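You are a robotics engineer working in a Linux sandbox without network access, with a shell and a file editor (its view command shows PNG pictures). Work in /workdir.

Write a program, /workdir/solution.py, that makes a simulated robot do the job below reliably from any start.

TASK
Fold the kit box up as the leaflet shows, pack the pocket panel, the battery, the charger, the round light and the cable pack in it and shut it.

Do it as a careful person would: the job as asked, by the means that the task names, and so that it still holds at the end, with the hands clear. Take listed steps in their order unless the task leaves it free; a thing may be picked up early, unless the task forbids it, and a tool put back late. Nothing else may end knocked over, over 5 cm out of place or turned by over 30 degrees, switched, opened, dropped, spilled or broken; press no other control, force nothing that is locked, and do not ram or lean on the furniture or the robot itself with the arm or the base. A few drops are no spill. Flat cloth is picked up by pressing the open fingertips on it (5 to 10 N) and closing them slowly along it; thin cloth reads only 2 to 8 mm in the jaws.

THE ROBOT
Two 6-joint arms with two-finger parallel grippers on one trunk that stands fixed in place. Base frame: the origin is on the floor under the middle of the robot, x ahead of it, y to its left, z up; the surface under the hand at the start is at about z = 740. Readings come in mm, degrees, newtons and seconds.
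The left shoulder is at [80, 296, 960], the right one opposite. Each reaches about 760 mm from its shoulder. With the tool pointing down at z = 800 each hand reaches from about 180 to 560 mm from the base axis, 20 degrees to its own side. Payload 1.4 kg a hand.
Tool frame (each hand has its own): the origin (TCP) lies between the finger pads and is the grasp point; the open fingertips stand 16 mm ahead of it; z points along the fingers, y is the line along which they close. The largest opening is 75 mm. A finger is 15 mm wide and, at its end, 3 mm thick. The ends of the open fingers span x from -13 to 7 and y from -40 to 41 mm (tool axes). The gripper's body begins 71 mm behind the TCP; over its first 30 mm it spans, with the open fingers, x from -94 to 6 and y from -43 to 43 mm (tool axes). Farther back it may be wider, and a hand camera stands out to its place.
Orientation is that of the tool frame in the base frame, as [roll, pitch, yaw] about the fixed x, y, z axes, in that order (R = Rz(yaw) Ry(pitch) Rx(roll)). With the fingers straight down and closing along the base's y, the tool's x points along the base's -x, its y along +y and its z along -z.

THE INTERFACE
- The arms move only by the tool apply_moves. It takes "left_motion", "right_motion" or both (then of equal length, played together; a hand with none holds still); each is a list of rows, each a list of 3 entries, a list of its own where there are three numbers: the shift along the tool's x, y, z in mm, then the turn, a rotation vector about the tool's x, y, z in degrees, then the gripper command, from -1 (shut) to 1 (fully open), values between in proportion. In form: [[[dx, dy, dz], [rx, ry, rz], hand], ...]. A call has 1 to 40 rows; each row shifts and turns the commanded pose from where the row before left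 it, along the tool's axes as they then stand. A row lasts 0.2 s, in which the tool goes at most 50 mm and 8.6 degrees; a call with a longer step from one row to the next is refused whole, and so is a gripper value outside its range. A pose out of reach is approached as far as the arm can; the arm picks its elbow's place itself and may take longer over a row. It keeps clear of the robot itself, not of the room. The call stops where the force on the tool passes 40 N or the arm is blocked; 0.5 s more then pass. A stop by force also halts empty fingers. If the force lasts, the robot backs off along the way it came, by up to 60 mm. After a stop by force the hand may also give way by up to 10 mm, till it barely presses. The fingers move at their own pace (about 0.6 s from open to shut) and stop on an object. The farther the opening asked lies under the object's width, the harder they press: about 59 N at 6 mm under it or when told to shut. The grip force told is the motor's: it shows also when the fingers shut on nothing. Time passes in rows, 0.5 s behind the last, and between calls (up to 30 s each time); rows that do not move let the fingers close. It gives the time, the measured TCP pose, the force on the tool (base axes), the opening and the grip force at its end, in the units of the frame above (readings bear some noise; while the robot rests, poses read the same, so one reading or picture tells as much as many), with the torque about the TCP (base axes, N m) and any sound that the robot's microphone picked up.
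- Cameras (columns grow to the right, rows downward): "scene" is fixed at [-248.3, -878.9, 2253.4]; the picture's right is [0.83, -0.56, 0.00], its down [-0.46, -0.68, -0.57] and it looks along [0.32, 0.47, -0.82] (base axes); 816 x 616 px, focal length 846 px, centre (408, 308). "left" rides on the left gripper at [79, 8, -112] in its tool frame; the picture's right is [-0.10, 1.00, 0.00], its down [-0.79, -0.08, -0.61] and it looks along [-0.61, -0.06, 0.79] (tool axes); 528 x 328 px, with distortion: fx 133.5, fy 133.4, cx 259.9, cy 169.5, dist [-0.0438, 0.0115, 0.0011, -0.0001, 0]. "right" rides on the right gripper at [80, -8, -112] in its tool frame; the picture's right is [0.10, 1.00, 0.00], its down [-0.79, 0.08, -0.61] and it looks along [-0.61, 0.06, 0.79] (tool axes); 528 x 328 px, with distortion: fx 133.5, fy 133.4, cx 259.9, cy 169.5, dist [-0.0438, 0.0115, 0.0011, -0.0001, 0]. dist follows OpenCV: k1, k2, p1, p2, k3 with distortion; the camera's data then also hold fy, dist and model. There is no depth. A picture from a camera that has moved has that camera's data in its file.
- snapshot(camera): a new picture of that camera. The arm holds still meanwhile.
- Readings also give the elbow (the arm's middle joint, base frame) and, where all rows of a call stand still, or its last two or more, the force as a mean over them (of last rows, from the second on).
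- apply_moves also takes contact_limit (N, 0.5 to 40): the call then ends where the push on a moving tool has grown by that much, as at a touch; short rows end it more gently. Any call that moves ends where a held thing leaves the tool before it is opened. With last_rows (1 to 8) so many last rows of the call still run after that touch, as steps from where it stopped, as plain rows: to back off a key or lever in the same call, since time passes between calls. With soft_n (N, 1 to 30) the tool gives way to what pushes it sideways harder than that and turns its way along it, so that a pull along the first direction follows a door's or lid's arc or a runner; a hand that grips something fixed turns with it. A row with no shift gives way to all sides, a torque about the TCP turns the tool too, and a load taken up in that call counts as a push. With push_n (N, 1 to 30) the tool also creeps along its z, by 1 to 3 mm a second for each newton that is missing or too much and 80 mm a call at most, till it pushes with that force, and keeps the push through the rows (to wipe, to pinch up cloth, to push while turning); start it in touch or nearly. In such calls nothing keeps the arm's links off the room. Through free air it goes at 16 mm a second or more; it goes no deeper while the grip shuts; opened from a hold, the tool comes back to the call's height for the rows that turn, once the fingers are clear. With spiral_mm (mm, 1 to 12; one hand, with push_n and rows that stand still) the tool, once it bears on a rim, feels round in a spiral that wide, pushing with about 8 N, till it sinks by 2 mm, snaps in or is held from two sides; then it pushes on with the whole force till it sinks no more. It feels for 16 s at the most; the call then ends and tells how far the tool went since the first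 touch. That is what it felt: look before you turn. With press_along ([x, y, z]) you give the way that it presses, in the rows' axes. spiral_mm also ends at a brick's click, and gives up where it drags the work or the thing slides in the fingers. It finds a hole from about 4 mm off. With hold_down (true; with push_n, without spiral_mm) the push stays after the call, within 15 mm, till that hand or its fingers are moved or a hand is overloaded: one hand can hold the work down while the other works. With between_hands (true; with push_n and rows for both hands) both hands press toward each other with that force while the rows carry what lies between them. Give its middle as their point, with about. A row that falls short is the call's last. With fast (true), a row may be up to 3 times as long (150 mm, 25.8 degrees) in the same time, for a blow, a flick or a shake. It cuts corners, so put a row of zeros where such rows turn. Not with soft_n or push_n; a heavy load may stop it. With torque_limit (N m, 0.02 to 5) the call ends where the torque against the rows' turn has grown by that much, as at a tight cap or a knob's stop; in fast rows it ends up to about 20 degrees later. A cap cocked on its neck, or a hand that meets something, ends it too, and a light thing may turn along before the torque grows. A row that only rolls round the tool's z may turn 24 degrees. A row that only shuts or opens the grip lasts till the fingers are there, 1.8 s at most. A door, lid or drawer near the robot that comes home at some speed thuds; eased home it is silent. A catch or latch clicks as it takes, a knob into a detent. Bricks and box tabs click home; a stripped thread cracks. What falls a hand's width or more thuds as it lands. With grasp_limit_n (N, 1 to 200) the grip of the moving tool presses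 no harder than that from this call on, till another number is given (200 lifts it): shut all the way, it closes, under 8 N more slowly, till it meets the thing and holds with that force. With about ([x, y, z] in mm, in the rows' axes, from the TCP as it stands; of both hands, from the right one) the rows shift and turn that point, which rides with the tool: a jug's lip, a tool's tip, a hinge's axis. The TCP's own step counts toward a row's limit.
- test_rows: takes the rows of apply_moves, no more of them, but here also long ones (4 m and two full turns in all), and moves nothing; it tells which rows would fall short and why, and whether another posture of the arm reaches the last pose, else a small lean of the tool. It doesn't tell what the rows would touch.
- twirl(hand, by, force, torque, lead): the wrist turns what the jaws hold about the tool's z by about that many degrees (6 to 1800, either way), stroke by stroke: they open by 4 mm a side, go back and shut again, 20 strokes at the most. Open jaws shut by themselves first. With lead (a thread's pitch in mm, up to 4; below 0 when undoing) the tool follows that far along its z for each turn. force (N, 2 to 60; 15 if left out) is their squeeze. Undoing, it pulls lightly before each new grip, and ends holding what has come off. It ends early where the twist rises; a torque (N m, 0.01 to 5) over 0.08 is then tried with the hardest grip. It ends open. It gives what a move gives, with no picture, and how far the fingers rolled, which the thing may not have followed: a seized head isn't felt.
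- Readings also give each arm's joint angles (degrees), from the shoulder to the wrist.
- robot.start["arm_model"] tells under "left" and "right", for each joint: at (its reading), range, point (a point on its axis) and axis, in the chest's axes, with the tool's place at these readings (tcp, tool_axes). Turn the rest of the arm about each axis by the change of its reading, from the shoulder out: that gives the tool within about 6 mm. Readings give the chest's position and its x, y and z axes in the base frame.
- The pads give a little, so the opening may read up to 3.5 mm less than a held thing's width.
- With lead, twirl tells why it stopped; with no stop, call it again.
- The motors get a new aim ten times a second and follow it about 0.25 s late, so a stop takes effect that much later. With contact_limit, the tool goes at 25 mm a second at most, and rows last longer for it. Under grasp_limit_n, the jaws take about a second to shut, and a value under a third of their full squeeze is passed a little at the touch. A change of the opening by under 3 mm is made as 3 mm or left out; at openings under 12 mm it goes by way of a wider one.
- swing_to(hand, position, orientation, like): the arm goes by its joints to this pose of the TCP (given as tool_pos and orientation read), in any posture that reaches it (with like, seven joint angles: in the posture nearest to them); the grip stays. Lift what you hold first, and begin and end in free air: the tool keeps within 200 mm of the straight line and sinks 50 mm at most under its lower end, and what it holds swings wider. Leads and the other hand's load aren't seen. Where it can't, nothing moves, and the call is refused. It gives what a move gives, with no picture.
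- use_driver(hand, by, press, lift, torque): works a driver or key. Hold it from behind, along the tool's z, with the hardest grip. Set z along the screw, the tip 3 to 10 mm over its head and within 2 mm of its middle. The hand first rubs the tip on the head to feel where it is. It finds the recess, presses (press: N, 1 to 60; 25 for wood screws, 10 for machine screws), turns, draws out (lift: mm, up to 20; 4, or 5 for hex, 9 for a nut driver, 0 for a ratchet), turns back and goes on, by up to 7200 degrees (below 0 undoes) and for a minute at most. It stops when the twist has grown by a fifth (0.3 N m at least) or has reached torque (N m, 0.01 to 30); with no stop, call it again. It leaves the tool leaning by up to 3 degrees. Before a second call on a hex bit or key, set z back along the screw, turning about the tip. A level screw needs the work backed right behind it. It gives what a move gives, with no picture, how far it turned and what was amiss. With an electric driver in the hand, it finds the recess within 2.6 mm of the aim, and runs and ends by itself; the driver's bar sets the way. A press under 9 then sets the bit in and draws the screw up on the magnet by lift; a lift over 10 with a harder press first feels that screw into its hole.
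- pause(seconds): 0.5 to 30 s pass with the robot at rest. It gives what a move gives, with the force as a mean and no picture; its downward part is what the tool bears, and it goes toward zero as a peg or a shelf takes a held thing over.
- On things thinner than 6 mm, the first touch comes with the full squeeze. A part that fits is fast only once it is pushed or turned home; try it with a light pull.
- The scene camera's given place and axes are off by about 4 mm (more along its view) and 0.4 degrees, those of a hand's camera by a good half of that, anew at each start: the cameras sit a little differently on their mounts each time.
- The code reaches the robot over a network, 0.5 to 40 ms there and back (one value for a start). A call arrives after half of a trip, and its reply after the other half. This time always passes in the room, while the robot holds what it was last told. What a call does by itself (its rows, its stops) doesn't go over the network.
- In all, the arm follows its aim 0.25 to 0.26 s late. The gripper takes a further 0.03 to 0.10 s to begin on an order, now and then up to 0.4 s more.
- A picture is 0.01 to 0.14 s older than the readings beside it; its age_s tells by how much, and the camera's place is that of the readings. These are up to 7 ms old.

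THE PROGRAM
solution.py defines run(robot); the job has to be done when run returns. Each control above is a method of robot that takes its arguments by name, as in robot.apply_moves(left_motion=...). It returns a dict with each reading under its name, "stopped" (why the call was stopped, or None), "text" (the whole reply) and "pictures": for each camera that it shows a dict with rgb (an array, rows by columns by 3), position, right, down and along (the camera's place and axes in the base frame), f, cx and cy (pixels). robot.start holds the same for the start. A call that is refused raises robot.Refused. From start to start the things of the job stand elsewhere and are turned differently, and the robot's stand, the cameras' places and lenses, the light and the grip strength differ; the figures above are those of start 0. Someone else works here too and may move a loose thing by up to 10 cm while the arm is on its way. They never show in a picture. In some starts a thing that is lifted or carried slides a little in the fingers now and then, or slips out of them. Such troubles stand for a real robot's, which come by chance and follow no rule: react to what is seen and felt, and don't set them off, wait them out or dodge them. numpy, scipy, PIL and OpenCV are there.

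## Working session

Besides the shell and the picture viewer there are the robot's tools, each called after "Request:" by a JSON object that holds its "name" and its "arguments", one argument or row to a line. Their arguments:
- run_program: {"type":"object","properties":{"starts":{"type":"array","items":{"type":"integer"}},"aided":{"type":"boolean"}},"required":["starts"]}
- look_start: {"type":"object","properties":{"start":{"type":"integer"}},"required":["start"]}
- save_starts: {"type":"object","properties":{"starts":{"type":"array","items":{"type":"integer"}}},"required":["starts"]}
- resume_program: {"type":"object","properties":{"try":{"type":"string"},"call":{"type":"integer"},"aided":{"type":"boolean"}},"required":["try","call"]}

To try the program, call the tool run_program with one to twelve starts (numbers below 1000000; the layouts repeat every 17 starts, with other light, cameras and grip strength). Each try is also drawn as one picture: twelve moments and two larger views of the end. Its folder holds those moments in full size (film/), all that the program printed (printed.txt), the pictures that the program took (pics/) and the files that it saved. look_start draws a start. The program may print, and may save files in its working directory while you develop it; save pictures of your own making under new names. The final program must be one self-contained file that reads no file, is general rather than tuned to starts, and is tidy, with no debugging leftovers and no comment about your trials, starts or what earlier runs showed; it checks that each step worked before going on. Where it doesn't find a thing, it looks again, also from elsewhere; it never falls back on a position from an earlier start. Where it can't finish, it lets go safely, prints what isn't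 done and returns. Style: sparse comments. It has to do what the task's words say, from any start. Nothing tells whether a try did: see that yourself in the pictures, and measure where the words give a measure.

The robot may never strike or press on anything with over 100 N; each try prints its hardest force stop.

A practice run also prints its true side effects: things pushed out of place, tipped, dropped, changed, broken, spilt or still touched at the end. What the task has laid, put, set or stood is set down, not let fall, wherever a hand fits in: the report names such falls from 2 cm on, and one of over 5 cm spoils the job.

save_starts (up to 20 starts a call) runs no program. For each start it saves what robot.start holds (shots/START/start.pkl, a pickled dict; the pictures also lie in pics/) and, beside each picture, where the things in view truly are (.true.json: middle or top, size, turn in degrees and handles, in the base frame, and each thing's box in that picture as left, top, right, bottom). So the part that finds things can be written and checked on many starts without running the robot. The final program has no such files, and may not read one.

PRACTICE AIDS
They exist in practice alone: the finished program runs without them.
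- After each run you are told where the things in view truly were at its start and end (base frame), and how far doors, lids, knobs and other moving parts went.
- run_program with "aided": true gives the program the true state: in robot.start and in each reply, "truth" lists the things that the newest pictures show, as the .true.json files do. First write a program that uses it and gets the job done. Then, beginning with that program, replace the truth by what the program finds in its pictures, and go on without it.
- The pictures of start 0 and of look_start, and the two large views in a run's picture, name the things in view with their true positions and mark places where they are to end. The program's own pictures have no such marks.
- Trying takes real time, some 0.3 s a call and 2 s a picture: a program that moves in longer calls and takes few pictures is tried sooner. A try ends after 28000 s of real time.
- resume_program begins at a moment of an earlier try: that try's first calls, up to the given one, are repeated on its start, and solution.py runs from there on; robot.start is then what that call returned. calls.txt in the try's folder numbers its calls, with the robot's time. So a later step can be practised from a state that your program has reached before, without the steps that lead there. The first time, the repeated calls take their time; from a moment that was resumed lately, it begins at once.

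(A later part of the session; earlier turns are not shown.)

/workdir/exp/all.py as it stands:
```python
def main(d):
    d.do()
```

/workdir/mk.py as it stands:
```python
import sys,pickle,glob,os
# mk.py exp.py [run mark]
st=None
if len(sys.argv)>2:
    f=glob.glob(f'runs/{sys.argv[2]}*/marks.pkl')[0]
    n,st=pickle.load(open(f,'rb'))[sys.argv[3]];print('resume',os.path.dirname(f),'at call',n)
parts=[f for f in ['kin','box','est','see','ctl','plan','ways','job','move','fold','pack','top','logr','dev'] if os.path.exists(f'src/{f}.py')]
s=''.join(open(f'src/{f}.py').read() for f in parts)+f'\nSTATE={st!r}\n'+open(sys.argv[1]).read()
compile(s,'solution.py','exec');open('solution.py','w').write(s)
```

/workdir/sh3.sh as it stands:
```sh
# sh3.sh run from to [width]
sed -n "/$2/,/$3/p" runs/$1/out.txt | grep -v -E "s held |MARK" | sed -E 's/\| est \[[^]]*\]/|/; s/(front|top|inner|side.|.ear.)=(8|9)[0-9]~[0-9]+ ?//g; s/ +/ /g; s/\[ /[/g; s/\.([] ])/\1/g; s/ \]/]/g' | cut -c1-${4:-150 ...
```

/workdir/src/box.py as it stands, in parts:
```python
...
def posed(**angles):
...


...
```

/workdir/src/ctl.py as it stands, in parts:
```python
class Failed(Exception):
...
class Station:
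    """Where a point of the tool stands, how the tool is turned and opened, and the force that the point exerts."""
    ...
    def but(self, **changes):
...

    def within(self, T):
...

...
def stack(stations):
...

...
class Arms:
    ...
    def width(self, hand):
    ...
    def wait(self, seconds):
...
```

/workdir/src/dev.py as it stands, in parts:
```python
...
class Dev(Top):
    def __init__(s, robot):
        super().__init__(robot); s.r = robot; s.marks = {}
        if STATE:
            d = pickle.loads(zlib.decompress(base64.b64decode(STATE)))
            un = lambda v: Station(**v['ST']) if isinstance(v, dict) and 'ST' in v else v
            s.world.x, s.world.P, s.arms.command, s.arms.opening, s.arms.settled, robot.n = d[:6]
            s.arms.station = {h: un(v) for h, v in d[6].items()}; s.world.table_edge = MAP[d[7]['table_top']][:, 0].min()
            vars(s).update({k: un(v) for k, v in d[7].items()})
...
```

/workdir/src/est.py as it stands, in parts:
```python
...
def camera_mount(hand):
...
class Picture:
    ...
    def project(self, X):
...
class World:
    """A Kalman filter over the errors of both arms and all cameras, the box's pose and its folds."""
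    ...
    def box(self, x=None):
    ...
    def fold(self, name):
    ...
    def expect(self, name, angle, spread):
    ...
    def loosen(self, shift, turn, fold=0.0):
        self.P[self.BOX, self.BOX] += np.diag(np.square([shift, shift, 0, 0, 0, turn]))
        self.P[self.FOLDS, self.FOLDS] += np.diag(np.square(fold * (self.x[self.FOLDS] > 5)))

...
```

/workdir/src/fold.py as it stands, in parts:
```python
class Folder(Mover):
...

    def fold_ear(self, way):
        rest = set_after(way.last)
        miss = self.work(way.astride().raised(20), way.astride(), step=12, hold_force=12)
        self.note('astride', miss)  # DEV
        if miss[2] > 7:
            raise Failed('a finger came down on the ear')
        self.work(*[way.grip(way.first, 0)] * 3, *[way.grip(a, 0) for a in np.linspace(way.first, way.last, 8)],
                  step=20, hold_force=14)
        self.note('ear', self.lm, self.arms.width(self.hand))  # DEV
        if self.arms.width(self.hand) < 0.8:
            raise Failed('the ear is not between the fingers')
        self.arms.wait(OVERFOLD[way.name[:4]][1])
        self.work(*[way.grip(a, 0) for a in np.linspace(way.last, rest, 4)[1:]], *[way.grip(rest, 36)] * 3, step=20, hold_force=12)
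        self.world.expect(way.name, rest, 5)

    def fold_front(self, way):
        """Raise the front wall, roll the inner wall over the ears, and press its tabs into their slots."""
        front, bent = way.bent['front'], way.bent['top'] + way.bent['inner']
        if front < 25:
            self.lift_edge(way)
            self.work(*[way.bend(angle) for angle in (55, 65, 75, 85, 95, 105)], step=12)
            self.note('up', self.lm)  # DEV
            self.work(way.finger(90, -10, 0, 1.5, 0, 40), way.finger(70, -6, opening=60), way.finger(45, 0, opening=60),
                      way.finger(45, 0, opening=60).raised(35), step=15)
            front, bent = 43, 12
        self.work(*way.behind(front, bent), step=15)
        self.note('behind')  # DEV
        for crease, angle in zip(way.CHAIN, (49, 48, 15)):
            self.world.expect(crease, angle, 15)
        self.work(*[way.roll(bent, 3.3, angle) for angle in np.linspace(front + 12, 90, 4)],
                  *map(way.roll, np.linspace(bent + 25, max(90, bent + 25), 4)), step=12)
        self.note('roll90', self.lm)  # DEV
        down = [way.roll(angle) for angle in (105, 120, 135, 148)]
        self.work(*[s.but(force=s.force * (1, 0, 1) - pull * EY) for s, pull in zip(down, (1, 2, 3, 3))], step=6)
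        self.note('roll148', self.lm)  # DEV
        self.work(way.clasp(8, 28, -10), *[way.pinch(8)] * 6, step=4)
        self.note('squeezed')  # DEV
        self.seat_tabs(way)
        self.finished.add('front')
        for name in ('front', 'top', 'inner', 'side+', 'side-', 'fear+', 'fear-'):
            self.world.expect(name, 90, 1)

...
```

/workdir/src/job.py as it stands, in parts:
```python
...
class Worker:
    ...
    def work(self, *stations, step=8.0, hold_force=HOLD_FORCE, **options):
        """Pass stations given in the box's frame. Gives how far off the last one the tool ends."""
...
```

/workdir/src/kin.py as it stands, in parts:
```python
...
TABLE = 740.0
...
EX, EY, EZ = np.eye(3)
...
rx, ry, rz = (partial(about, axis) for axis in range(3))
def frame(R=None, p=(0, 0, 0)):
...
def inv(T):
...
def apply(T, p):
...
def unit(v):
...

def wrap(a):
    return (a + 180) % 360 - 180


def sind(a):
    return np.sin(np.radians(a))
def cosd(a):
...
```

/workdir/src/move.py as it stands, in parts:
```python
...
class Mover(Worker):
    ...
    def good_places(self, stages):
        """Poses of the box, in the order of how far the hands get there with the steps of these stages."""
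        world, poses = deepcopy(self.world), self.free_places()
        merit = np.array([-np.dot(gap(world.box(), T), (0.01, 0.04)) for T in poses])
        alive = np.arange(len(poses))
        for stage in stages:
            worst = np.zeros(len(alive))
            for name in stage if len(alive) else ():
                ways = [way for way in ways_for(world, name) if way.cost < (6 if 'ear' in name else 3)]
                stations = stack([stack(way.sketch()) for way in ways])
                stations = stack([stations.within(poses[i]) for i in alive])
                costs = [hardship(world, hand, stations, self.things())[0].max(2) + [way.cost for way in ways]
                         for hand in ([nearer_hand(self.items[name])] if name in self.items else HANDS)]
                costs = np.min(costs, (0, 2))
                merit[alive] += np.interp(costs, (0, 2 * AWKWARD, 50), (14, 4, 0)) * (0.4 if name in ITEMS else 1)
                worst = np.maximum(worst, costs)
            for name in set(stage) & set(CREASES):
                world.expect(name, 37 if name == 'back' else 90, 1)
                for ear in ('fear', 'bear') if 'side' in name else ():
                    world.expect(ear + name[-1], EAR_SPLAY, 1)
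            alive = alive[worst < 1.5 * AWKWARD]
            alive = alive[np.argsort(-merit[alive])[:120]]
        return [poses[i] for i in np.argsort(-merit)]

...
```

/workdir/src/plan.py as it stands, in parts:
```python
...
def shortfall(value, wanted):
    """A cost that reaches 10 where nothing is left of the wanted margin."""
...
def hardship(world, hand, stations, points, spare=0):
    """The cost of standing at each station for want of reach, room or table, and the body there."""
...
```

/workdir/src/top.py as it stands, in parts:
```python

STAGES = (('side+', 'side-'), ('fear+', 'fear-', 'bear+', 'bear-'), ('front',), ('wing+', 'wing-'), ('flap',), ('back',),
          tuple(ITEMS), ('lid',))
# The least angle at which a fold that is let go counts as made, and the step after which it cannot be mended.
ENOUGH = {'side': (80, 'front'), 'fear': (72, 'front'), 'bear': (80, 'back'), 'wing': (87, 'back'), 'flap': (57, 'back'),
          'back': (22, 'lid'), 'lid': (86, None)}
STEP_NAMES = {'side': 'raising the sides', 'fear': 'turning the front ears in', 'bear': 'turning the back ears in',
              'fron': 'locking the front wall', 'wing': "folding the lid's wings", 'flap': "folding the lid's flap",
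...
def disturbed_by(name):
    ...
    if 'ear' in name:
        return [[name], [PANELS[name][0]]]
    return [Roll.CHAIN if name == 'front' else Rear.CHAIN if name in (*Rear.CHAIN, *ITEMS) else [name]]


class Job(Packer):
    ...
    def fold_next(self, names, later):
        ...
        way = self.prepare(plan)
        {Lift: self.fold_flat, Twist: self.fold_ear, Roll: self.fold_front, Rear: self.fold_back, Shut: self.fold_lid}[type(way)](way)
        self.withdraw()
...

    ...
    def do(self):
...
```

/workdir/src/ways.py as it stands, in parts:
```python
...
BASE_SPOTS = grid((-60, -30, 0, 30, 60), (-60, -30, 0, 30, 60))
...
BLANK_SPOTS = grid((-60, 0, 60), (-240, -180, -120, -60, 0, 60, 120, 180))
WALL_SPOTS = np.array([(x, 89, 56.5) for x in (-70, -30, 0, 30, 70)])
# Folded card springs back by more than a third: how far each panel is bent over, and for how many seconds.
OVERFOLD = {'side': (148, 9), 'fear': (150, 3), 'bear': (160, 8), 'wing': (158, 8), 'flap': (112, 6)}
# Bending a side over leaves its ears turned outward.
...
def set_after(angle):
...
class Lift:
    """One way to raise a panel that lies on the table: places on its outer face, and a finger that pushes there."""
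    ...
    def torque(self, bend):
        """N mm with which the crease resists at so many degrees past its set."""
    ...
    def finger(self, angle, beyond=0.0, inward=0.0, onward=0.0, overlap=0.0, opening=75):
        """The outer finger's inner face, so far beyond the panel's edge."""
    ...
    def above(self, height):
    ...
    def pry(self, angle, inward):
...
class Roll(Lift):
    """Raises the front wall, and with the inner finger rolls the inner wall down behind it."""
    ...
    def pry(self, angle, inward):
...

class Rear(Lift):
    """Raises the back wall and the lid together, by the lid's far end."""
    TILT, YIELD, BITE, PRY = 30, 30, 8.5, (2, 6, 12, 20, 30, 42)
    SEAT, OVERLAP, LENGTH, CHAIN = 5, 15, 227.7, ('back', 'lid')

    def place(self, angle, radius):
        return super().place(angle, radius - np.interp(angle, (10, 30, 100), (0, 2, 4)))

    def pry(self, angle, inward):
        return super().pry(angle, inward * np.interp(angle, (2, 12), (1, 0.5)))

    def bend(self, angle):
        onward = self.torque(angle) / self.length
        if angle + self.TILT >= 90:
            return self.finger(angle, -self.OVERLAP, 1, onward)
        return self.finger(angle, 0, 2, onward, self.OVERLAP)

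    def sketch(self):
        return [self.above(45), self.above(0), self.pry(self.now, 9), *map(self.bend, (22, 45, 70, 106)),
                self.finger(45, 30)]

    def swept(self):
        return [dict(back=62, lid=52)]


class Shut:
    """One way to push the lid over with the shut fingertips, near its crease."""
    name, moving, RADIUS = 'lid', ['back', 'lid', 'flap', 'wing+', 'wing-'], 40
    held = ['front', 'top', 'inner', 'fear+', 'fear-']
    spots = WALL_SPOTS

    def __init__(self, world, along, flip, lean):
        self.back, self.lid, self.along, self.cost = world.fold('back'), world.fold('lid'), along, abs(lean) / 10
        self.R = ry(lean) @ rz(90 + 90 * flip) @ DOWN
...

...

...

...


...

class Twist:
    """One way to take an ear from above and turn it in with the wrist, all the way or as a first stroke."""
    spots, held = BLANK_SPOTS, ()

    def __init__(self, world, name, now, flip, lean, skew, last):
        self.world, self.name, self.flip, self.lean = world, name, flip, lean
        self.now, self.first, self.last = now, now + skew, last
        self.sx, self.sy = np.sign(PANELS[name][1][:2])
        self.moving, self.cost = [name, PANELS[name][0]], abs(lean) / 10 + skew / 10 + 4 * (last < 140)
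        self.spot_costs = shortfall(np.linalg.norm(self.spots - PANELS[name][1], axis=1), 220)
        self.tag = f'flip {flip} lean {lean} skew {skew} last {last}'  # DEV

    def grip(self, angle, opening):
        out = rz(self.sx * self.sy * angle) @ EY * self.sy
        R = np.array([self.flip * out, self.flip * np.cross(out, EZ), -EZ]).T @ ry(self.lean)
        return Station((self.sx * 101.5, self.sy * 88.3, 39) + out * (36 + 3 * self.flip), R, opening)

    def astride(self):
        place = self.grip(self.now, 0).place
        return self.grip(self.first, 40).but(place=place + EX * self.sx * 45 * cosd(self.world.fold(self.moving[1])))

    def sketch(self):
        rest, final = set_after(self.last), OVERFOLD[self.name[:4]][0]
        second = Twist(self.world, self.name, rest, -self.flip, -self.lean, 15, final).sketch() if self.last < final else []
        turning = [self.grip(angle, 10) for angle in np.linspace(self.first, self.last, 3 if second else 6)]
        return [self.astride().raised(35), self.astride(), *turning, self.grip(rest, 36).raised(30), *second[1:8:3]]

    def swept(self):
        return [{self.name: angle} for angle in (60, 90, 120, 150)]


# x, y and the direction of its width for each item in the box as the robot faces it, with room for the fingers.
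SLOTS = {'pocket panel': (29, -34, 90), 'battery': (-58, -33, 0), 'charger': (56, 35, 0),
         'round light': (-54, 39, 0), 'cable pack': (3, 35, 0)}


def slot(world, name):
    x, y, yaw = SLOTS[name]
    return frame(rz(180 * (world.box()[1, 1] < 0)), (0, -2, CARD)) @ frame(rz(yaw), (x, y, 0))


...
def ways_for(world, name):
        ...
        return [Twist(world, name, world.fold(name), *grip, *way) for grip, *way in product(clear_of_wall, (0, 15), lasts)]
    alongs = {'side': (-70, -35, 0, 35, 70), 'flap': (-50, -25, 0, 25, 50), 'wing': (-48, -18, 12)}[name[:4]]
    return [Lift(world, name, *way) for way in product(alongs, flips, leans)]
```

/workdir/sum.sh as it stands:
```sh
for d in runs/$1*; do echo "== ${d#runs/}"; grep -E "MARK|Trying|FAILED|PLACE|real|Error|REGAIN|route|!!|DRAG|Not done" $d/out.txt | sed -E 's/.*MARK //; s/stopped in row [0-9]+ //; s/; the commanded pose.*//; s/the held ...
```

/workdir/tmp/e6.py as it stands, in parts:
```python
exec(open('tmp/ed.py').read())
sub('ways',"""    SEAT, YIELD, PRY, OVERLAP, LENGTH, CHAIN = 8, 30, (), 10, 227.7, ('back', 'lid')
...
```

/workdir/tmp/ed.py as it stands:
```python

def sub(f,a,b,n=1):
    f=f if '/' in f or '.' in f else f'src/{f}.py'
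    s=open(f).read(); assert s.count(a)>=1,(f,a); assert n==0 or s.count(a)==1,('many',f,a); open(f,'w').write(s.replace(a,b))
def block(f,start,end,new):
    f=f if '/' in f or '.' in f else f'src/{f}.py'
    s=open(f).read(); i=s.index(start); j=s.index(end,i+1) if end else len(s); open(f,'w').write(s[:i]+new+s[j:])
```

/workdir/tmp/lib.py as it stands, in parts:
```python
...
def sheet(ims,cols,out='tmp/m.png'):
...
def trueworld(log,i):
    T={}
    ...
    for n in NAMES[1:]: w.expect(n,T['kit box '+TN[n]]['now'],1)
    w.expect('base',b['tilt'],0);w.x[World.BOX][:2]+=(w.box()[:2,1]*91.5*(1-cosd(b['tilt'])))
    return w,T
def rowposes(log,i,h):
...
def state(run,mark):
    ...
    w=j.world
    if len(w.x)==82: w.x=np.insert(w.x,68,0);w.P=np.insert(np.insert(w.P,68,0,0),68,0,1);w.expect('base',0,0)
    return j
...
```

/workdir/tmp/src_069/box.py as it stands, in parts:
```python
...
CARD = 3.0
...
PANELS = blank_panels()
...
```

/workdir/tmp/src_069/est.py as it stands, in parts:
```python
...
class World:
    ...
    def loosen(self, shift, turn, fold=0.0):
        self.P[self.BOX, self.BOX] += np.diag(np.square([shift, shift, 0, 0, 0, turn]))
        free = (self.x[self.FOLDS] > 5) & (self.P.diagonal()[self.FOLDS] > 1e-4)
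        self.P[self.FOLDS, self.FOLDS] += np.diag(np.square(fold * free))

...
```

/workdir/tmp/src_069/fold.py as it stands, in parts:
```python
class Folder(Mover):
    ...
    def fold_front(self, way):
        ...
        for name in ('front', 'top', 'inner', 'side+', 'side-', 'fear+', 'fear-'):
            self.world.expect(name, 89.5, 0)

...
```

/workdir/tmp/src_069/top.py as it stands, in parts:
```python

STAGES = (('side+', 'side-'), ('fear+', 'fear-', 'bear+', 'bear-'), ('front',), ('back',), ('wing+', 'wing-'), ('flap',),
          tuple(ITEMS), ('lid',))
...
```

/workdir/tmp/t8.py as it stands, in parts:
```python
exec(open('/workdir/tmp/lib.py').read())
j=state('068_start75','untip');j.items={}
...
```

```bash
cd /workdir && python3 - <<'E'
exec(open('tmp/ed.py').read())
sub('kin','def wrap(a):\n    return (a + 180) % 360 - 180\n\n\n','')
sub('est',"        self.P[self.FOLDS, self.FOLDS] += np.diag(np.square(fold * (self.x[self.FOLDS] > 5)))","        free = (self.x[self.FOLDS] > 5) & (self.P.diagonal()[self.FOLDS] > 1e-4)\n        self.P[self.FOLDS, self.FOLDS] += np.diag(np.square(fold * free))")
sub('fold',"self.world.expect(name, 90, 1)","self.world.expect(name, 89.5, 0)")
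sub('dev',"            s.arms.station = {h: un(v)","            if len(s.world.x) == 83: s.world.x = np.delete(s.world.x, 68); s.world.P = np.delete(np.delete(s.world.P, 68, 0), 68, 1)\n            s.arms.station = {h: un(v)")
sub('tmp/lib.py',"    w.expect('base',b['tilt'],0);w.x[World.BOX][:2]+=(w.box()[:2,1]*91.5*(1-cosd(b['tilt'])))\n","")
sub('tmp/lib.py',"    if len(w.x)==82: w.x=np.insert(w.x,68,0);w.P=np.insert(np.insert(w.P,68,0,0),68,0,1);w.expect('base',0,0)","    if len(w.x)==83: w.x=np.delete(w.x,68);w.P=np.delete(np.delete(w.P,68,0),68,1)")
E
cat > tmp/t.py <<'E'
exec(open('tmp/lib.py').read())
d=json.load(open('runs/070_start75/pics/201_left.json'));d['rgb']=cv2.imread('runs/070_start75/pics/201_left.png')[...,::-1]
p=Picture('left',d);M=inv(camera_mount('left'));k=5
im=cv2.resize((255*(d['rgb']/255.)**0.6).astype('u1'),None,fx=k,fy=k,interpolation=cv2.INTER_CUBIC)
for z in (16,0,-20,-40,-60,-71):
    for y in (-40,-30,-20,-10,0,10,20,30,40):
        u=(p.project(apply(M,(6,y,z)))+.5)*k;cv2.circle(im,tuple(u.astype(int)),2,(255,0,0),-1)
    cv2.putText(im,str(z),tuple(u.astype(int)+5),0,.5,(255,255,0))
sheet([im[130*k:300*k,160*k:360*k]],1)
E
python3 tmp/t.py
```

```text
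(no output)
```

View /workdir/tmp/m.png

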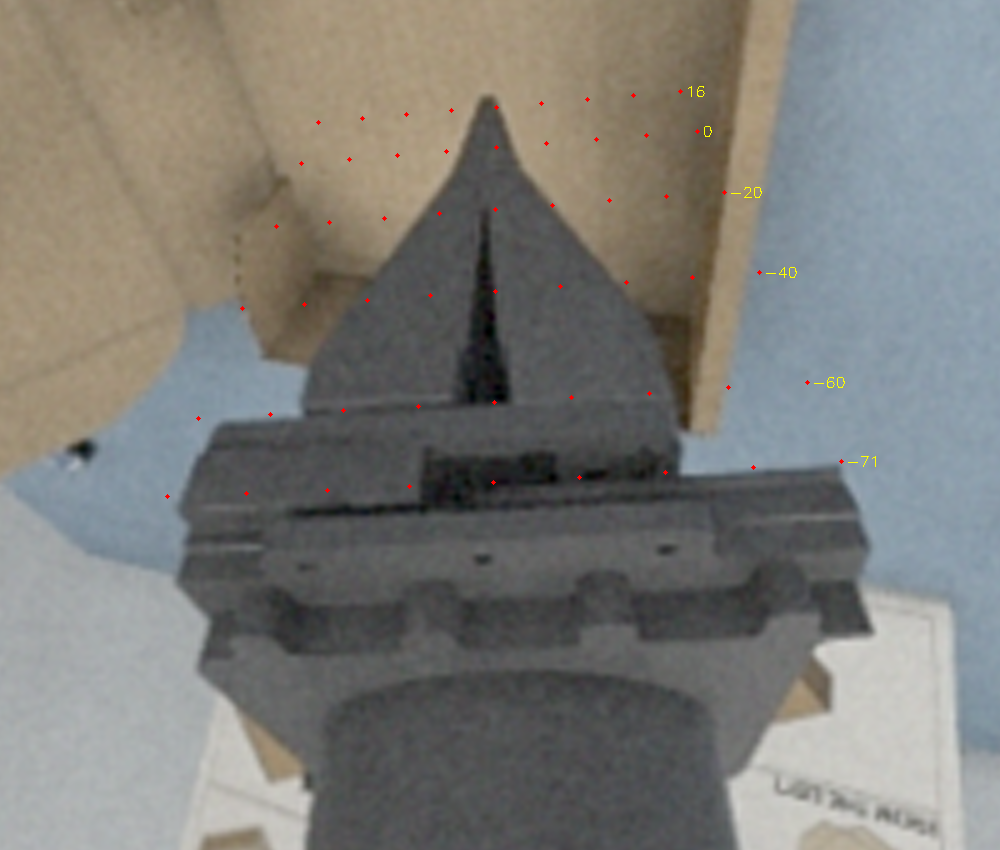

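```bash
cd /workdir && cat > tmp/t.py <<'E'
exec(open('tmp/lib.py').read())
w=World()
def tw(name,spot,z,x,angles,back,lid,lean):
    R=np.array([x,np.cross(z,x),z]).T@ry(lean);out=[]
    for a in angles: out.append(Station(spot,R,10).within(posed(back=back,lid=lid,**{name:a})[name]))
    out.append(Station(np.array(spot)-35*np.array(z),R,40).within(posed(back=back,lid=lid,**{name:angles[0]})[name]))
    return stack(out)
def show(title,ways):
    st=stack(ways);print(title)
    for y in (-30,30,90,150):
        row=''
        for yaw in (-24,-8,8,24):
            for x in (320,360,400,440):
                c=hardship(w,'right',st.within(frame(rz(yaw),(x,y,TABLE))),np.zeros((0,3)))[0].max(1)
                row+=f'{min(99,c.min()):3.0f}' if c.min()<20 else '  .'
            row+=' |'
        print(f'{y:4d}',row)
for back,lid in((38,10),(65,10)):
  for s,n in((1,'wing+'),(-1,'wing-')):
    for last in (150,120):
        show(f'{n} back{back} last{last}',[tw(n,(s*130,-283,1.5),EY,-s*EX,np.linspace(f,last,5),back,lid,l) for f in (0,15) for l in ((0,12,22) if last>130 else (-12,0,12,22,40))])
  show('flap',[tw('flap',(a,-338,1.5),EY,f*EX,np.linspace(k,112,5),back,lid,l) for a in(-30,0,30) for k in (0,20) for f in(-1,1) for l in(-30,-15,0,15,30)])
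E
python3 tmp/t.py
```

```text
wing+ back38 last150
 -30   .  7  7  6 |  .  .  .  . |  .  .  .  . |  .  .  .  . |
  30   .  3  1  0 |  .  .  .  . |  .  .  .  . |  .  .  .  . |
  90   7  2  0  0 |  0  2  .  . |  .  .  .  . |  .  .  .  . |
 150   0  0  0  0 |  0  0  3  6 |  .  .  .  . |  .  .  .  . |
wing+ back38 last120
 -30   0  0  0  0 |  .  .  8  . |  .  .  .  . |  .  .  .  . |
  30   0  0  0  0 |  0  0  0  6 |  .  .  .  . |  .  .  .  . |
  90   0  0  0  0 |  0  0  0  0 |  2  .  .  . |  .  .  .  . |
 150   0  0  0  0 |  0  0  0  0 |  0  2  .  . |  .  .  .  . |
wing- back38 last150
 -30   .  .  .  . |  .  .  .  . |  .  .  .  . |  .  .  .  . |
  30   .  .  .  . |  .  .  .  . |  .  .  .  . |  .  .  .  . |
  90   0  2  4  5 |  .  .  .  . |  .  .  .  . |  .  .  .  . |
 150   0  0  0  0 |  .  .  .  4 |  .  .  .  . |  .  .  .  . |
wing- back38 last120
 -30   .  .  .  . |  .  .  .  . |  .  .  .  . |  .  .  .  . |
  30   0  0  3  7 |  .  .  .  . |  .  .  .  . |  .  .  .  . |
  90   0  0  0  0 |  .  .  .  . |  .  .  .  . |  .  .  .  . |
 150   0  0  0  0 |  1  4  7  4 |  .  .  .  . |  .  .  .  . |
flap
 -30   .  .  .  . |  6  3  0  0 |  0  0  0  0 |  0  0  0  0 |
  30   .  .  .  . |  .  .  .  . |  0  0  0  0 |  0  0  0  0 |
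  90   .  .  .  . |  .  .  .  . |  .  5  0  0 |  0  0  0  0 |
 150   .  .  .  . |  .  .  .  . |  .  .  .  . |  0  0  0  0 |
wing+ back65 last150
 -30   0  0  0  3 |  .  .  .  . |  .  .  .  . |  .  .  .  . |
  30   0  0  0  7 |  1  4  .  . |  .  .  .  . |  .  .  .  . |
  90   0  0  0  . |  0  .  .  . |  .  .  .  . |  .  .  .  . |
 150   0  0  .  . |  8  .  .  . |  .  .  .  . |  .  .  .  . |
wing+ back65 last120
 -30   0  0  0  0 |  0  0  0  . |  2  7  .  . |  .  .  .  . |
  30   0  0  0  0 |  0  0  0  . |  0  .  .  . |  .  .  .  . |
  90   0  0  0  0 |  0  0  5  . |  4  .  .  . |  .  .  .  . |
 150   0  0  0  1 |  0  1  .  . |  .  .  .  . |  .  .  .  . |
wing- back65 last150
 -30   0  0  0  0 |  0  0  0  6 |  6  .  .  . |  .  .  .  . |
  30   0  0  0  0 |  0  0  0  0 |  4  .  .  . |  .  .  .  . |
  90   0  0  0  0 |  0  0  0  0 |  0  4  .  . |  .  .  .  . |
 150   0  0  0  0 |  0  0  0  0 |  0  5  .  . |  .  .  .  . |
wing- back65 last120
 -30   0  0  0  0 |  0  0  0  6 |  6  .  .  . |  .  .  .  . |
  30   0  0  0  0 |  0  0  0  0 |  1  6  .  . |  .  .  .  . |
  90   0  0  0  0 |  0  0  0  0 |  0  4  .  . |  .  .  .  . |
 150   0  0  0  0 |  0  0  0  0 |  0  4  .  . |  .  .  .  . |
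flap
 -30   .  .  .  . |  .  .  .  . |  .  .  .  . |  .  .  .  . |
  30   .  .  .  . |  .  .  .  . |  .  .  .  . |  .  .  .  . |
  90   .  .  .  . |  .  .  .  . |  .  .  .  . |  .  .  .  . |
 150   .  .  .  . |  .  .  .  . |  .  .  .  . |  .  .  .  . |
```

```bash
cd /workdir && python3 - <<'E'
exec(open('tmp/ed.py').read())
block('ways','class Rear(Lift):','class Shut:','''class Rear(Lift):
    """Raises the back wall and the lid together, by the flap's edge or, once that is folded, by its crease."""
    SEAT, YIELD, BITE, PRY = 2.4, 30, 9, (2, 6, 12, 18, 24, 34)
    OVERLAP, LENGTH, CHAIN = 9, 227.7, ('back', 'lid')

    def __init__(self, world, *way):
        self.flap, self.TILT = (44, 7) if world.fold('flap') < 30 else (0, 30)
        self.LENGTH += self.flap
        super().__init__(world, *way)

    def place(self, angle, radius):
        return super().place(angle, radius - np.interp(angle, (6, 16, 34), (0, 2, 8)))

    def bend(self, angle):
        """The finger leans in under the edge, then draws outward so that the lid stays straight."""
        onward, inward = self.torque(angle) / Rear.LENGTH, np.interp(angle, (5, 15, 45), (2, 1, -1))
        overlap = np.interp(angle, (5, 30, 106), (self.OVERLAP, 22 + 0.8 * self.flap, 25 + self.flap))
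        tilt = np.interp(angle, (5, 20, 45, 85), (self.TILT, 50, 50, 30))
        beyond, overlap = (-overlap, 0) if angle + tilt >= 90 else (0, overlap)
        return self.finger(angle, beyond, inward, onward, overlap).but(R=rx(tilt - self.TILT) @ self.R)

    def leave(self, angle, beyond):
        return self.finger(angle, beyond).but(R=self.bend(angle).R)

    def sketch(self):
        return [self.above(45), self.above(0), self.pry(self.now, 9), *map(self.bend, (22, 45, 70, 106)),
                self.leave(45, 20)]

    def swept(self):
        return [dict(back=62, lid=52)]


''')
block('ways','class Twist:','# x, y and the direction','''class Twist:
    """One way to take an ear from above and turn it in with the wrist, all the way or as a first stroke."""
    spots, held, up = BLANK_SPOTS, (), EZ

    def __init__(self, world, name, now, flip, lean, skew, last):
        self.world, self.name, self.flip, self.lean = world, name, flip, lean
        self.now, self.first, self.last, self.final = now, now + skew, last, OVERFOLD[name[:4]][0]
        self.sx, self.sy = np.sign(PANELS[name][1][:2])
        self.moving, self.cost = [name, PANELS[name][0]], abs(lean) / 10 + skew / 10 + 4 * (last < self.final)
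        self.spot_costs = shortfall(np.linalg.norm(self.spots - PANELS[name][1], axis=1), 220)
        self.tag = f'flip {flip} lean {lean} skew {skew} last {last}'  # DEV

    def grip(self, angle, opening):
        out = rz(self.sx * self.sy * angle) @ EY * self.sy
        R = np.array([self.flip * out, self.flip * np.cross(out, EZ), -EZ]).T @ ry(self.lean)
        return Station((self.sx * 101.5, self.sy * 88.3, 39) + out * (36 + 3 * self.flip), R, opening)

    def astride(self, height):
        outward = EX * self.sx * 45 * cosd(self.world.fold(self.moving[1]))
        return self.grip(self.first, 40).but(place=self.grip(self.now, 0).place + outward + height * self.up)

    def released(self, height):
        grip = self.grip(set_after(self.last), 36)
        return grip.but(place=grip.place + height * self.up)

    def sketch(self):
        second = []
        if self.last < self.final:
            second = Twist(self.world, self.name, set_after(self.last), -self.flip, -self.lean, 15, self.final).sketch()
        turning = [self.grip(angle, 10) for angle in np.linspace(self.first, self.last, 3 if second else 6)]
        return [self.astride(35), self.astride(0), *turning, self.released(30), *second[1:8:3]]

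    def swept(self):
        return [{self.name: angle} for angle in (60, 90, 120, 150)]


class Turn(Twist):
    """One way to take a wing or the flap of the raised lid by its upper edge and turn it in."""
    spots = np.vstack([BASE_SPOTS[::2], WALL_SPOTS])

    def __init__(self, world, name, flip, lean, skew):
        super().__init__(world, name, world.fold(name), flip, lean, skew, OVERFOLD[name[:4]][0])
        self.raised = {crease: world.fold(crease) for crease in Rear.CHAIN}
        self.up, self.moving = -posed(**self.raised)['lid'][:3, 1], [name, 'lid', 'flap']
        self.spot, across = ((0, -335), EX) if name == 'flap' else ((self.sx * 130, -281), self.sx * EX)
        self.R = np.array([flip * across, flip * np.cross(EY, across), EY]).T @ ry(lean)

    def grip(self, angle, opening):
        return Station((*self.spot, CARD / 2), self.R, opening).within(posed(**self.raised, **{self.name: angle})[self.name])

    def astride(self, height):
        return self.grip(self.first, 50).but(place=self.grip(self.now, 0).place + 1.4 * height * self.up)


''')
block('ways',"    alongs = {'side'",None,'''    if name == 'flap':
        return [Turn(world, name, *way) for way in product(flips, (0, -15, 15, -30, 30), (0, 20))]
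    if 'wing' in name:
        return [Turn(world, name, -1, *way) for way in product((14, 22), (0, 15, 30))]
    return [Lift(world, name, *way) for way in product((-70, -35, 0, 35, 70), flips, leans)]
''')
sub('ways',"'wing': (158, 8)","'wing': (150, 8)")
block('fold','    def fold_ear','    def fold_front','''    def turn_in(self, way):
        rest = set_after(way.last)
        miss = self.work(way.astride(20), way.astride(0), step=12, hold_force=12)
        self.note('astride', miss)  # DEV
        if miss @ way.up > 7:
            raise Failed('a finger came down on the card')
        self.work(*[way.grip(way.first, 0)] * 3, *[way.grip(a, 0) for a in np.linspace(way.first, way.last, 8)],
                  step=20, hold_force=14)
        self.note('turned', self.lm, self.arms.width(self.hand))  # DEV
        if self.arms.width(self.hand) < 0.8:
            raise Failed('the card is not between the fingers')
        self.arms.wait(OVERFOLD[way.name[:4]][1])
        self.work(*[way.grip(a, 0) for a in np.linspace(way.last, rest, 4)[1:]], *map(way.released, (0, 0, 0, 30)),
                  step=20, hold_force=12)
        self.world.expect(way.name, rest, 5)

''')
sub('top',"('front',), ('wing+', 'wing-'), ('flap',), ('back',),","('front',), ('back',), ('wing+', 'wing-'), ('flap',),")
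sub('top',"""'wing': (87, 'back'), 'flap': (57, 'back'),
          'back': (22, 'lid'),""","""'back': (22, 'lid'),
          'wing': (87, 'cable pack'), 'flap': (57, 'cable pack'),""")
sub('top',"Twist: self.fold_ear,","Twist: self.turn_in, Turn: self.turn_in,")
sub('top',"    return [Roll.CHAIN if name == 'front'","    if name in ('wing+', 'wing-', 'flap'):\n        return [Rear.CHAIN, [name]]\n    return [Roll.CHAIN if name == 'front'")
sub('move',"if way.cost < (6 if 'ear' in name else 3)]","if way.cost < (6 if isinstance(way, Twist) else 3)]")
sub('move',"                world.expect(name, 37 if name == 'back' else 90, 1)\n","                world.expect(name, {'back': 45, 'flap': 62}.get(name, 90), 1)\n")
E
cat > exp/toflap.py <<'E'
def main(d):
    global STAGES
    STAGES = STAGES[:6]
    d.do()
E
python3 mk.py exp/toflap.py 068_start75 back
```

```text
resume runs/068_start75 at call 164
```

Request:
{"name": "resume_program", "arguments": {
  "try": "068_start75",
  "call": 164,
  "aided": true
}}

```text
start 75: the program ran to its end; ended at 738 s after 89 calls; force stops 0; side effects: none; picture: runs/071_start75/film.png
truly, at the start (base frame, mm): kit box middle [473.0, 50.0, 741.0], turned 179.0 degrees; pocket panel middle [641.0, -399.0, 748.0], turned 122.0 degrees; kit box inside top [473.0, 48.0, 743.0], turned 179.0 degrees; battery middle [412.0, -360.0, 749.0], turned -60.0 degrees; charger middle [467.0, 505.0, 749.0], turned 126.0 degrees; round light middle [622.0, 303.0, 749.0], turned -10.0 degrees; cable pack middle [352.0, 330.0, 749.0], turned -107.0 degrees; kit box right back ear middle [343.0, -65.0, 741.0], turned to 0.0 degrees (shut 90.0, open 0.0); kit box right front ear middle [348.0, 170.0, 741.0], turned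 to -0.0 degrees (shut 90.0, open 0.0); kit box right lid wing middle [350.0, -182.0, 741.0], turned to 0.0 degrees (shut 90.0, open 0.0); kit box inner wall middle [477.0, 227.0, 741.0], turned to -0.0 degrees (shut 90.0, open 0.0); kit box wall top middle [477.0, 198.0, 741.0], turned to -0.0 degrees (shut 90.0, open 0.0); kit box back wall middle [471.0, -68.0, 741.0], turned to -0.0 degrees (shut 90.0, open 0.0); kit box front wall middle [476.0, 168.0, 741.0], turned to -0.0 degrees (shut 90.0, open 0.0); kit box lid middle [468.0, -181.0, 741.0], turned to 0.0 degrees (shut 90.0, open 0.0); kit box right side middle [345.0, 53.0, 741.0], turned to 0.0 degrees (shut 90.0, open 0.0)
truly, at the end (base frame, mm): kit box middle [463.0, 24.0, 741.0], turned 151.0 degrees; pocket panel middle [641.0, -399.0, 748.0], turned 122.0 degrees; kit box inside top [462.0, 23.0, 743.0], turned 151.0 degrees; battery middle [412.0, -360.0, 749.0], turned -60.0 degrees; charger middle [467.0, 505.0, 749.0], turned 126.0 degrees; round light middle [622.0, 303.0, 749.0], turned -10.0 degrees; cable pack middle [352.0, 330.0, 749.0], turned -107.0 degrees; kit box lid flap middle [337.0, -207.0, 903.0], turned to 64.1 degrees (shut 90.0, open 0.0); kit box right lid wing middle [286.0, -97.0, 844.0], turned to 88.8 degrees (shut 90.0, open 0.0); kit box lid middle [366.0, -153.0, 826.0], turned to 6.5 degrees (shut 90.0, open 0.0); kit box left lid wing middle [457.0, -191.0, 844.0], turned to 88.4 degrees (shut 90.0, open 0.0); kit box right side middle [374.0, 73.0, 768.0], turned to 89.6 degrees (shut 90.0, open 0.0); kit box back wall middle [409.0, -76.0, 756.0], turned to 33.3 degrees (shut 90.0, open 0.0); kit box right back ear middle [358.0, -16.0, 768.0], turned to 94.4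 degrees (shut 90.0, open 0.0); kit box wall top middle [506.0, 102.0, 795.0], turned to 84.8 degrees (shut 90.0, open 0.0); kit box left back ear middle [486.0, -86.0, 769.0], turned to 94.4 degrees (shut 90.0, open 0.0)
truly, parts that move: kit box right back ear turns from 90 (shut) to 0 (open) degrees: 0 at the start, 0 to 94.8 on the way, 94.4 at the end; kit box right front ear turns from 90 (shut) to 0 (open) degrees: -0 at the start, -0 to 89.6 on the way, 89.6 at the end; kit box right lid wing turns from 90 (shut) to 0 (open) degrees: 0 at the start, 0 to 148.7 on the way, 88.8 at the end; kit box inner wall turns from 90 (shut) to 0 (open) degrees: -0 at the start, -0 to 94.4 on the way, 94.4 at the end; kit box wall top turns from 90 (shut) to 0 (open) degrees: -0 at the start, -0 to 84.9 on the way, 84.8 at the end; kit box back wall turns from 90 (shut) to 0 (open) degrees: -0 at the start, -0 to 39.3 on the way, 33.3 at the end; kit box front wall turns from 90 (shut) to 0 (open) degrees: -0 at the start, -0 to 89.5 on the way, 89.5 at the end; kit box lid turns from 90 (shut) to 0 (open) degrees: 0 at the start, 0 to 10.7 on the way, 6.5 at the end
```

```bash
cd /workdir && sh sh3.sh 071_start75 "MARK cal" "real" 150 | head -70
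```

```text
PLACE 1 [460 210 -32]
TOUCH -1 left [-101.5 -45 27.5]
492s look [123, 22] #167 b378,68,-8 BW=39 FW=90 iw=94 lbe=95 ls=89 l=7 rbe=95 rfe=90 rs=89 wt=85 | back=39~1 lid=9~1 
501s slid [1.4 -1.4 -2] #169 b462,205,-32 F [-0.7 -0.5 1.1] w36
502s look [126, 31, 329] #173 b462,205,-32 | back=38~1 lid=8~1 
PLAN wing+ right flip -1 lean 14 skew 0 last 150 cost 1.4 [1.4 0 0 -30 -30]
510s look [152, 133] #176 b462,205,-32 | back=38~0 lid=8~1 
513s hold [-0.7 -0.8 -1.8] #177 b462,205,-32 F [-0.3 -0.3 -0.7] w50
515s astride [1.5 1.9 2] #178 b462,205,-32 F [-1.9 -0.8 1] w50
520s turned [-0.4 -0.8 -2.3] 2.2 #179 b462,205,-32 BW=35 llw=148 l=11 lf=-4 F [-0 1 2.7] w2
534s look [169, 180] #184 b462,205,-32 BW=39 llw=87 lf=-1 | back=39~1 lid=8~1 wing+=87~5 
PLAN wing+ right flip -1 lean 22 skew 0 last 150 cost 2.2 [2.2 0 0 -30 30]
544s look [196, 233] #187 b462,205,-32 | back=39~1 lid=7~1 wing+=85~1 
546s hold [0.8 0.5 -1.7] #188 b462,205,-32 F [-0.9 -1.4 0.1] w50
548s astride [1.3 -0.1 -0] #189 b462,205,-32 l=8 F [-1.3 -2.7 -0.4] w50
552s turned [1.7 -0.6 -1.7] 2.2 #190 b462,205,-32 llw=148 F [-0.1 -0.3 2.7] w2
566s look [161, 206] #195 b462,205,-32 llw=89 | back=39~1 lid=7~1 wing+=87~1 
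PLAN wing- right flip -1 lean 14 skew 0 last 150 cost 1.9 [1.9 0 0 60 -60]
576s look [171, 168] #198 b462,205,-32 | back=38~0 lid=8~1 wing+=87~1 
579s hold [0.6 1.5 -0.8] #199 b462,205,-32 F [-1 -0 0.5] w50
580s astride [-0.6 0 -3.1] #200 b462,205,-32 F [0.7 -3.1 0.7] w50
586s turned [2.3 -0.9 -2.7] 2.2 #201 b461,204,-32 BW=37 lf=-6 rlw=147 F [1.1 -1.7 -0.5] w2
600s look [171, 203] #206 b461,204,-32 BW=39 l=6 lf=-1 rlw=87 | back=38~0 lid=7~1 wing+=87~1 wing-=86~2
PLAN wing- right flip -1 lean 22 skew 0 last 150 cost 2.2 [2.2 0 0 -30 30]
609s look [107, 216] #209 b461,204,-32 | back=38~0 lid=6~0 wing+=87~1 wing-=85~1
612s hold [-1.4 -0.6 -1.9] #210 b461,204,-32 F [0.1 0.6 0] w50
614s astride [2.1 -0.3 0.6] #211 b461,204,-32 F [0.4 -4.2 -1] w50
618s turned [1.2 -1 -2.2] 2.2 #212 b461,204,-32 l=10 lf=-6 rlw=149 F [-0.1 -1.6 4.8] w2
632s look [107, 214] #217 b461,204,-32 l=7 lf=-1 rlw=89 | back=38~1 lid=6~1 wing+=87~1 wing-=88~1
PLACE 4 [432 -50 0]
TOUCH 0 left [-101.5 0 27.5]
666s look [135, 21] #220 b461,204,-32 | back=38~1 lid=6~1 wing+=87~1 wing-=88~1
677s slid [0.5 0.1 2.8] #222 b431,-51,0 BW=38 F [-0.4 0.6 0.5] w36
678s look [128, 291, 296] #226 b431,-51,0 | back=37~0 lid=8~0 wing+=87~0 wing-=88~1
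PLAN flap right flip -1 lean -30 skew 0 last 112 cost 3.7 [3 0.1 15 30 30]
684s look [127, 104] #229 b431,-51,0 | back=37~0 lid=8~0 wing+=87~0 wing-=88~1
686s hold [-0.7 1 -0.2] #230 b431,-51,0 F [-0.3 -1.4 0.8] w50
688s astride [0.1 -0.4 1.3] #231 b431,-51,0 F [0.8 -1.2 -0.4] w50
693s turned [2.6 0.9 1.5] 2.2 #232 b432,-52,0 l=10 lf=110 F [0.4 -2.6 0.7] w2
705s look [130, 167] #237 b432,-52,0 BW=36 l=7 lf=57 | back=36~1 lid=7~1 flap=58~1 wing+=87~1 wing-=88~2
route 13.2 [200 34 -1] [0 4 0]
713s look [173, 307, 313] #241 b431,-64,1 lf=55 | back=33~1 lid=9~1 flap=56~1 wing+=87~1 wing-=88~3
PLAN flap right flip -1 lean -15 skew 0 last 112 cost 3.2 [1.5 1.1 30 -60 0]
725s look [210, 207] #244 b431,-64,1 | back=33~0 lid=8~1 flap=56~1 wing+=87~0 wing-=88~3
727s hold [-0 -0 -0.5] #245 b431,-64,1 F [-0.9 -0.6 -0.6] w50
729s astride [0.2 -6.1 3] #246 b431,-64,1 BW=31 lf=107 F [-0.2 -2.1 2.8] w50
731s turned [1.1 -3.2 4.8] 0.0 #247 b431,-64,1 lf=104 F [-2.4 -3.5 1.5] w0
Trying again, as the card is not between the fingers.
REGAIN [0, 0, 0] [238, 250, 220] [465 26 -29] [('flap', 62)]
737s look [238, 250, 220] #253 b463,24,-29 BW=33 lf=64 | back=33~1 lid=7~1 flap=62~1 wing+=87~1 wing-=89~1
real 412 cpu 141
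```

```bash
cd /workdir && python3 - <<'E'
exec(open('tmp/ed.py').read())
sub('ways',"    spots, held, up = BLANK_SPOTS, (), EZ\n","    spots, held = BLANK_SPOTS, ()\n")
block('ways','    def astride(self, height):\n        outward','    def sketch(self):\n        second','''    def up(self, angle):
        return EZ

    def astride(self, height):
        outward = EX * self.sx * 45 * cosd(self.world.fold(self.moving[1]))
        return self.grip(self.first, 40).but(place=self.grip(self.now, 0).place + outward + height * EZ)

    def released(self, height):
        grip = self.grip(set_after(self.last), 36)
        return grip.but(place=grip.place + height * self.up(set_after(self.last)))

''')
block('ways','        self.up, self.moving =','# x, y and the direction','''        self.moving = [name, 'lid', 'flap']
        self.spot, across = ((20 * flip, -337), EX) if name == 'flap' else ((self.sx * 130, -281), self.sx * EX)
        self.R = np.array([flip * across, flip * np.cross(EY, across), EY]).T @ ry(lean)

    def panel(self, angle):
        return posed(**self.raised, **{self.name: angle})[self.name]

    def grip(self, angle, opening):
        return Station((*self.spot, CARD / 2), self.R, opening).within(self.panel(angle))

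    def up(self, angle):
        return -1.5 * self.panel(angle)[:3, 1]

    def astride(self, height):
        return self.grip(self.first, 50).but(place=self.grip(self.now, 0).place + height * self.up(self.now))


''')
sub('ways',"'wing': (150, 8), 'flap': (112, 6)","'wing': (158, 8), 'flap': (116, 8)")
sub('fold',"if miss @ way.up > 7:","if miss @ unit(way.up(way.now)) > 7:")
sub('top',"'flap': (57, 'cable pack')","'flap': (54, 'cable pack')")
E
python3 mk.py exp/all.py 061_start75 front
```

```text
resume runs/061_start75 at call 138
```

Request:
{"name": "resume_program", "arguments": {
  "try": "061_start75",
  "call": 138,
  "aided": true
}}

```text
start 75: the program ran to its end; ended at 826 s after 167 calls; force stops 0; side effects: none; picture: runs/072_start75/film.png
truly, at the start (base frame, mm): kit box middle [473.0, 50.0, 741.0], turned 179.0 degrees; pocket panel middle [641.0, -399.0, 748.0], turned 122.0 degrees; kit box inside top [473.0, 48.0, 743.0], turned 179.0 degrees; battery middle [412.0, -360.0, 749.0], turned -60.0 degrees; charger middle [467.0, 505.0, 749.0], turned 126.0 degrees; round light middle [622.0, 303.0, 749.0], turned -10.0 degrees; cable pack middle [352.0, 330.0, 749.0], turned -107.0 degrees; kit box right back ear middle [343.0, -65.0, 741.0], turned to 0.0 degrees (shut 90.0, open 0.0); kit box right front ear middle [348.0, 170.0, 741.0], turned to -0.0 degrees (shut 90.0, open 0.0); kit box right lid wing middle [350.0, -182.0, 741.0], turned to 0.0 degrees (shut 90.0, open 0.0); kit box inner wall middle [477.0, 227.0, 741.0], turned to -0.0 degrees (shut 90.0, open 0.0); kit box wall top middle [477.0, 198.0, 741.0], turned to -0.0 degrees (shut 90.0, open 0.0); kit box back wall middle [471.0,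 -68.0, 741.0], turned to -0.0 degrees (shut 90.0, open 0.0); kit box front wall middle [476.0, 168.0, 741.0], turned to -0.0 degrees (shut 90.0, open 0.0); kit box lid middle [468.0, -181.0, 741.0], turned to 0.0 degrees (shut 90.0, open 0.0); kit box right side middle [345.0, 53.0, 741.0], turned to 0.0 degrees (shut 90.0, open 0.0)
truly, at the end (base frame, mm): kit box inside top [364.0, 54.0, 743.0], turned -172.0 degrees; kit box wall top middle [352.0, 143.0, 795.0], turned to 84.8 degrees (shut 90.0, open 0.0); kit box front wall middle [352.0, 147.0, 768.0], turned to 89.5 degrees (shut 90.0, open 0.0); kit box inner wall middle [353.0, 140.0, 769.0], turned to 94.4 degrees (shut 90.0, open 0.0); kit box lid flap middle [353.0, 135.0, 773.0], turned to 87.4 degrees (shut 90.0, open 0.0); kit box lid middle [365.0, 49.0, 795.0], turned to 92.3 degrees (shut 90.0, open 0.0); kit box right back ear middle [304.0, -42.0, 768.0], turned to 89.5 degrees (shut 90.0, open 0.0); kit box right lid wing middle [269.0, 39.0, 774.0], turned to 91.5 degrees (shut 90.0, open 0.0); kit box right side middle [263.0, 42.0, 768.0], turned to 89.8 degrees (shut 90.0, open 0.0); kit box left side middle [465.0, 69.0, 768.0], turned to 89.3 degrees (shut 90.0, open 0.0); kit box back wall middle [376.0, -36.0, 768.0], turned to 87.6 degrees (shut 90.0, open 0.0)
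truly, parts that move: kit box right back ear turns from 90 (shut) to 0 (open) degrees: 0 at the start, 0 to 94.8 on the way, 89.5 at the end; kit box right front ear turns from 90 (shut) to 0 (open) degrees: -0 at the start, -0 to 89.6 on the way, 89.6 at the end; kit box right lid wing turns from 90 (shut) to 0 (open) degrees: 0 at the start, 0 to 155.1 on the way, 91.5 at the end; kit box inner wall turns from 90 (shut) to 0 (open) degrees: -0 at the start, -0 to 94.5 on the way, 94.4 at the end; kit box wall top turns from 90 (shut) to 0 (open) degrees: -0 at the start, -0 to 84.9 on the way, 84.8 at the end; kit box back wall turns from 90 (shut) to 0 (open) degrees: -0 at the start, -0 to 90.6 on the way, 87.6 at the end; kit box front wall turns from 90 (shut) to 0 (open) degrees: -0 at the start, -0 to 89.5 on the way, 89.5 at the end; kit box lid turns from 90 (shut) to 0 (open) degrees: 0 at the start, -0.1 to 92.3 on the way, 92.3 at the end
```

```bash
cd /workdir && sh sum.sh 072; sh sh3.sh 072_start75 "MARK cal" "MARK flap" 130 | grep -v -E "s hold|TOUCH|slid" | head -50
```

```text
== 072_start75
cal 138;TRY the finger slipped over the edge.;back 163;PLACE 1 [446 150 -32];wing+ 183;wing- 194;PLACE 7 [362 50 8];flap 214;DRAG right 3.8 [-103.9 60 0 ] [ 16] 25;pocket panel 218;pocket panel 231;battery 244;charger 257;round light 270;cable pack 283;lid 305;real 859 cpu 310;

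PLAN back right [-30 -91.5] flip -1 lean 0 cost 5.3 [0 0.1 15 0 30]
363s look [267, 258] #141 b378,68,-8 FW=90 iw=94 lbe=95 ls=89 rbe=95 rfe=90 rs=89 wt=85 | 
368s down 0.6 #143 b378,68,-8 F [0.5 0.4 11] w75
371s edge [-0.1 -0.8 -0.7] #144 b378,68,-8 l=6 F [0.9 -8.5 -0.7] w75
378s edge [9.8 29.7 -1.4] #145 b378,68,-8 F [-1.3 -1.3 -1.3] w75
Trying again, as the finger slipped over the edge.
385s look [179, 319, 264] #151 b378,68,-8 l=3 | lid=3~1 
PLAN back right [0 -91.5] flip -1 lean 0 cost 4.8 [0 3.5 30 30 30]
394s look [212, 232] #154 b378,68,-8 lfe=90 | lid=3~1 
407s edge [-0.1 -0.5 0.7] #157 b378,68,-8 l=26 lf=1 F [0.7 -1.5 -1.8] w75
411s 100 [-0.4 4.4 2.3] #158 b378,68,-8 l=24 F [-3.8 -2.2 -0.2] w75
424s look [133, 341] #163 b378,68,-8 l=10 | back=38~0 lid=11~1 
PLACE 1 [446 150 -32]
457s look [126, 40] #166 b378,68,-8 BW=39 | back=38~0 lid=11~0 
466s look [128, 39, 317] #172 b444,146,-32 | back=38~1 lid=10~1 
PLAN wing+ right flip -1 lean 14 skew 0 last 158 cost 1.4 [1.4 0 0 -30 -30]
472s look [238, 158] #175 b444,146,-32 | back=38~0 lid=10~1 
477s astride [-0.3 -0.9 2.4] #177 b444,146,-32 F [-2.6 -1.3 -0.3] w50
482s turned [0.2 -3.7 -1.2] 2.0 #178 b444,147,-32 BW=34 llw=155 l=14 lf=-15 F [-0.6 0.7 2.2] w2
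496s look [167, 336] #183 b444,147,-32 BW=37 llw=92 lf=-1 | back=37~0 lid=10~1 wing+=92~1 
PLAN wing- right flip -1 lean 14 skew 15 last 158 cost 4.1 [4 0 0 30 -30]
504s look [121, 190] #186 b444,147,-32 | back=36~0 lid=10~0 wing+=91~1 
508s astride [0.3 -1 -0.1] #188 b444,147,-32 F [-0 -0.7 0.8] w50
514s turned [3.2 -2.4 -1] 2.2 #189 b444,147,-32 l=9 lf=-8 rlw=155 F [-0.1 -1.9 -0.6] w2
528s look [123, 138] #194 b444,147,-32 lf=-1 rlw=92 | back=36~1 lid=10~1 wing+=91~1 wing-=88~1
PLACE 7 [362 50 8]
562s look [128, 40] #197 b444,147,-32 | back=36~1 lid=10~1 wing+=91~1 wing-=88~1
573s look [127, 162, 309] #203 b363,58,8 | back=36~0 lid=9~0 wing+=91~0 wing-=88~1
PLAN flap right flip -1 lean -30 skew 0 last 116 cost 6.4 [3 1 15 60 60]
605s look [134, 122] #206 b363,58,8 | back=36~0 lid=9~0 wing+=90~0 wing-=89~1
609s astride [-0.2 0.1 2.5] #208 b363,58,8 F [1.6 -1.4 1] w50
615s turned [0.5 -1.2 1.1] 2.2 #209 b363,57,8 l=13 lf=114 F [-0.8 -1.7 -0.3] w2
629s look [138, 261] #214 b363,57,8 l=10 lf=67 | back=35~1 lid=9~1 flap=63~4 wing+=91~1 wing-=89~1
```

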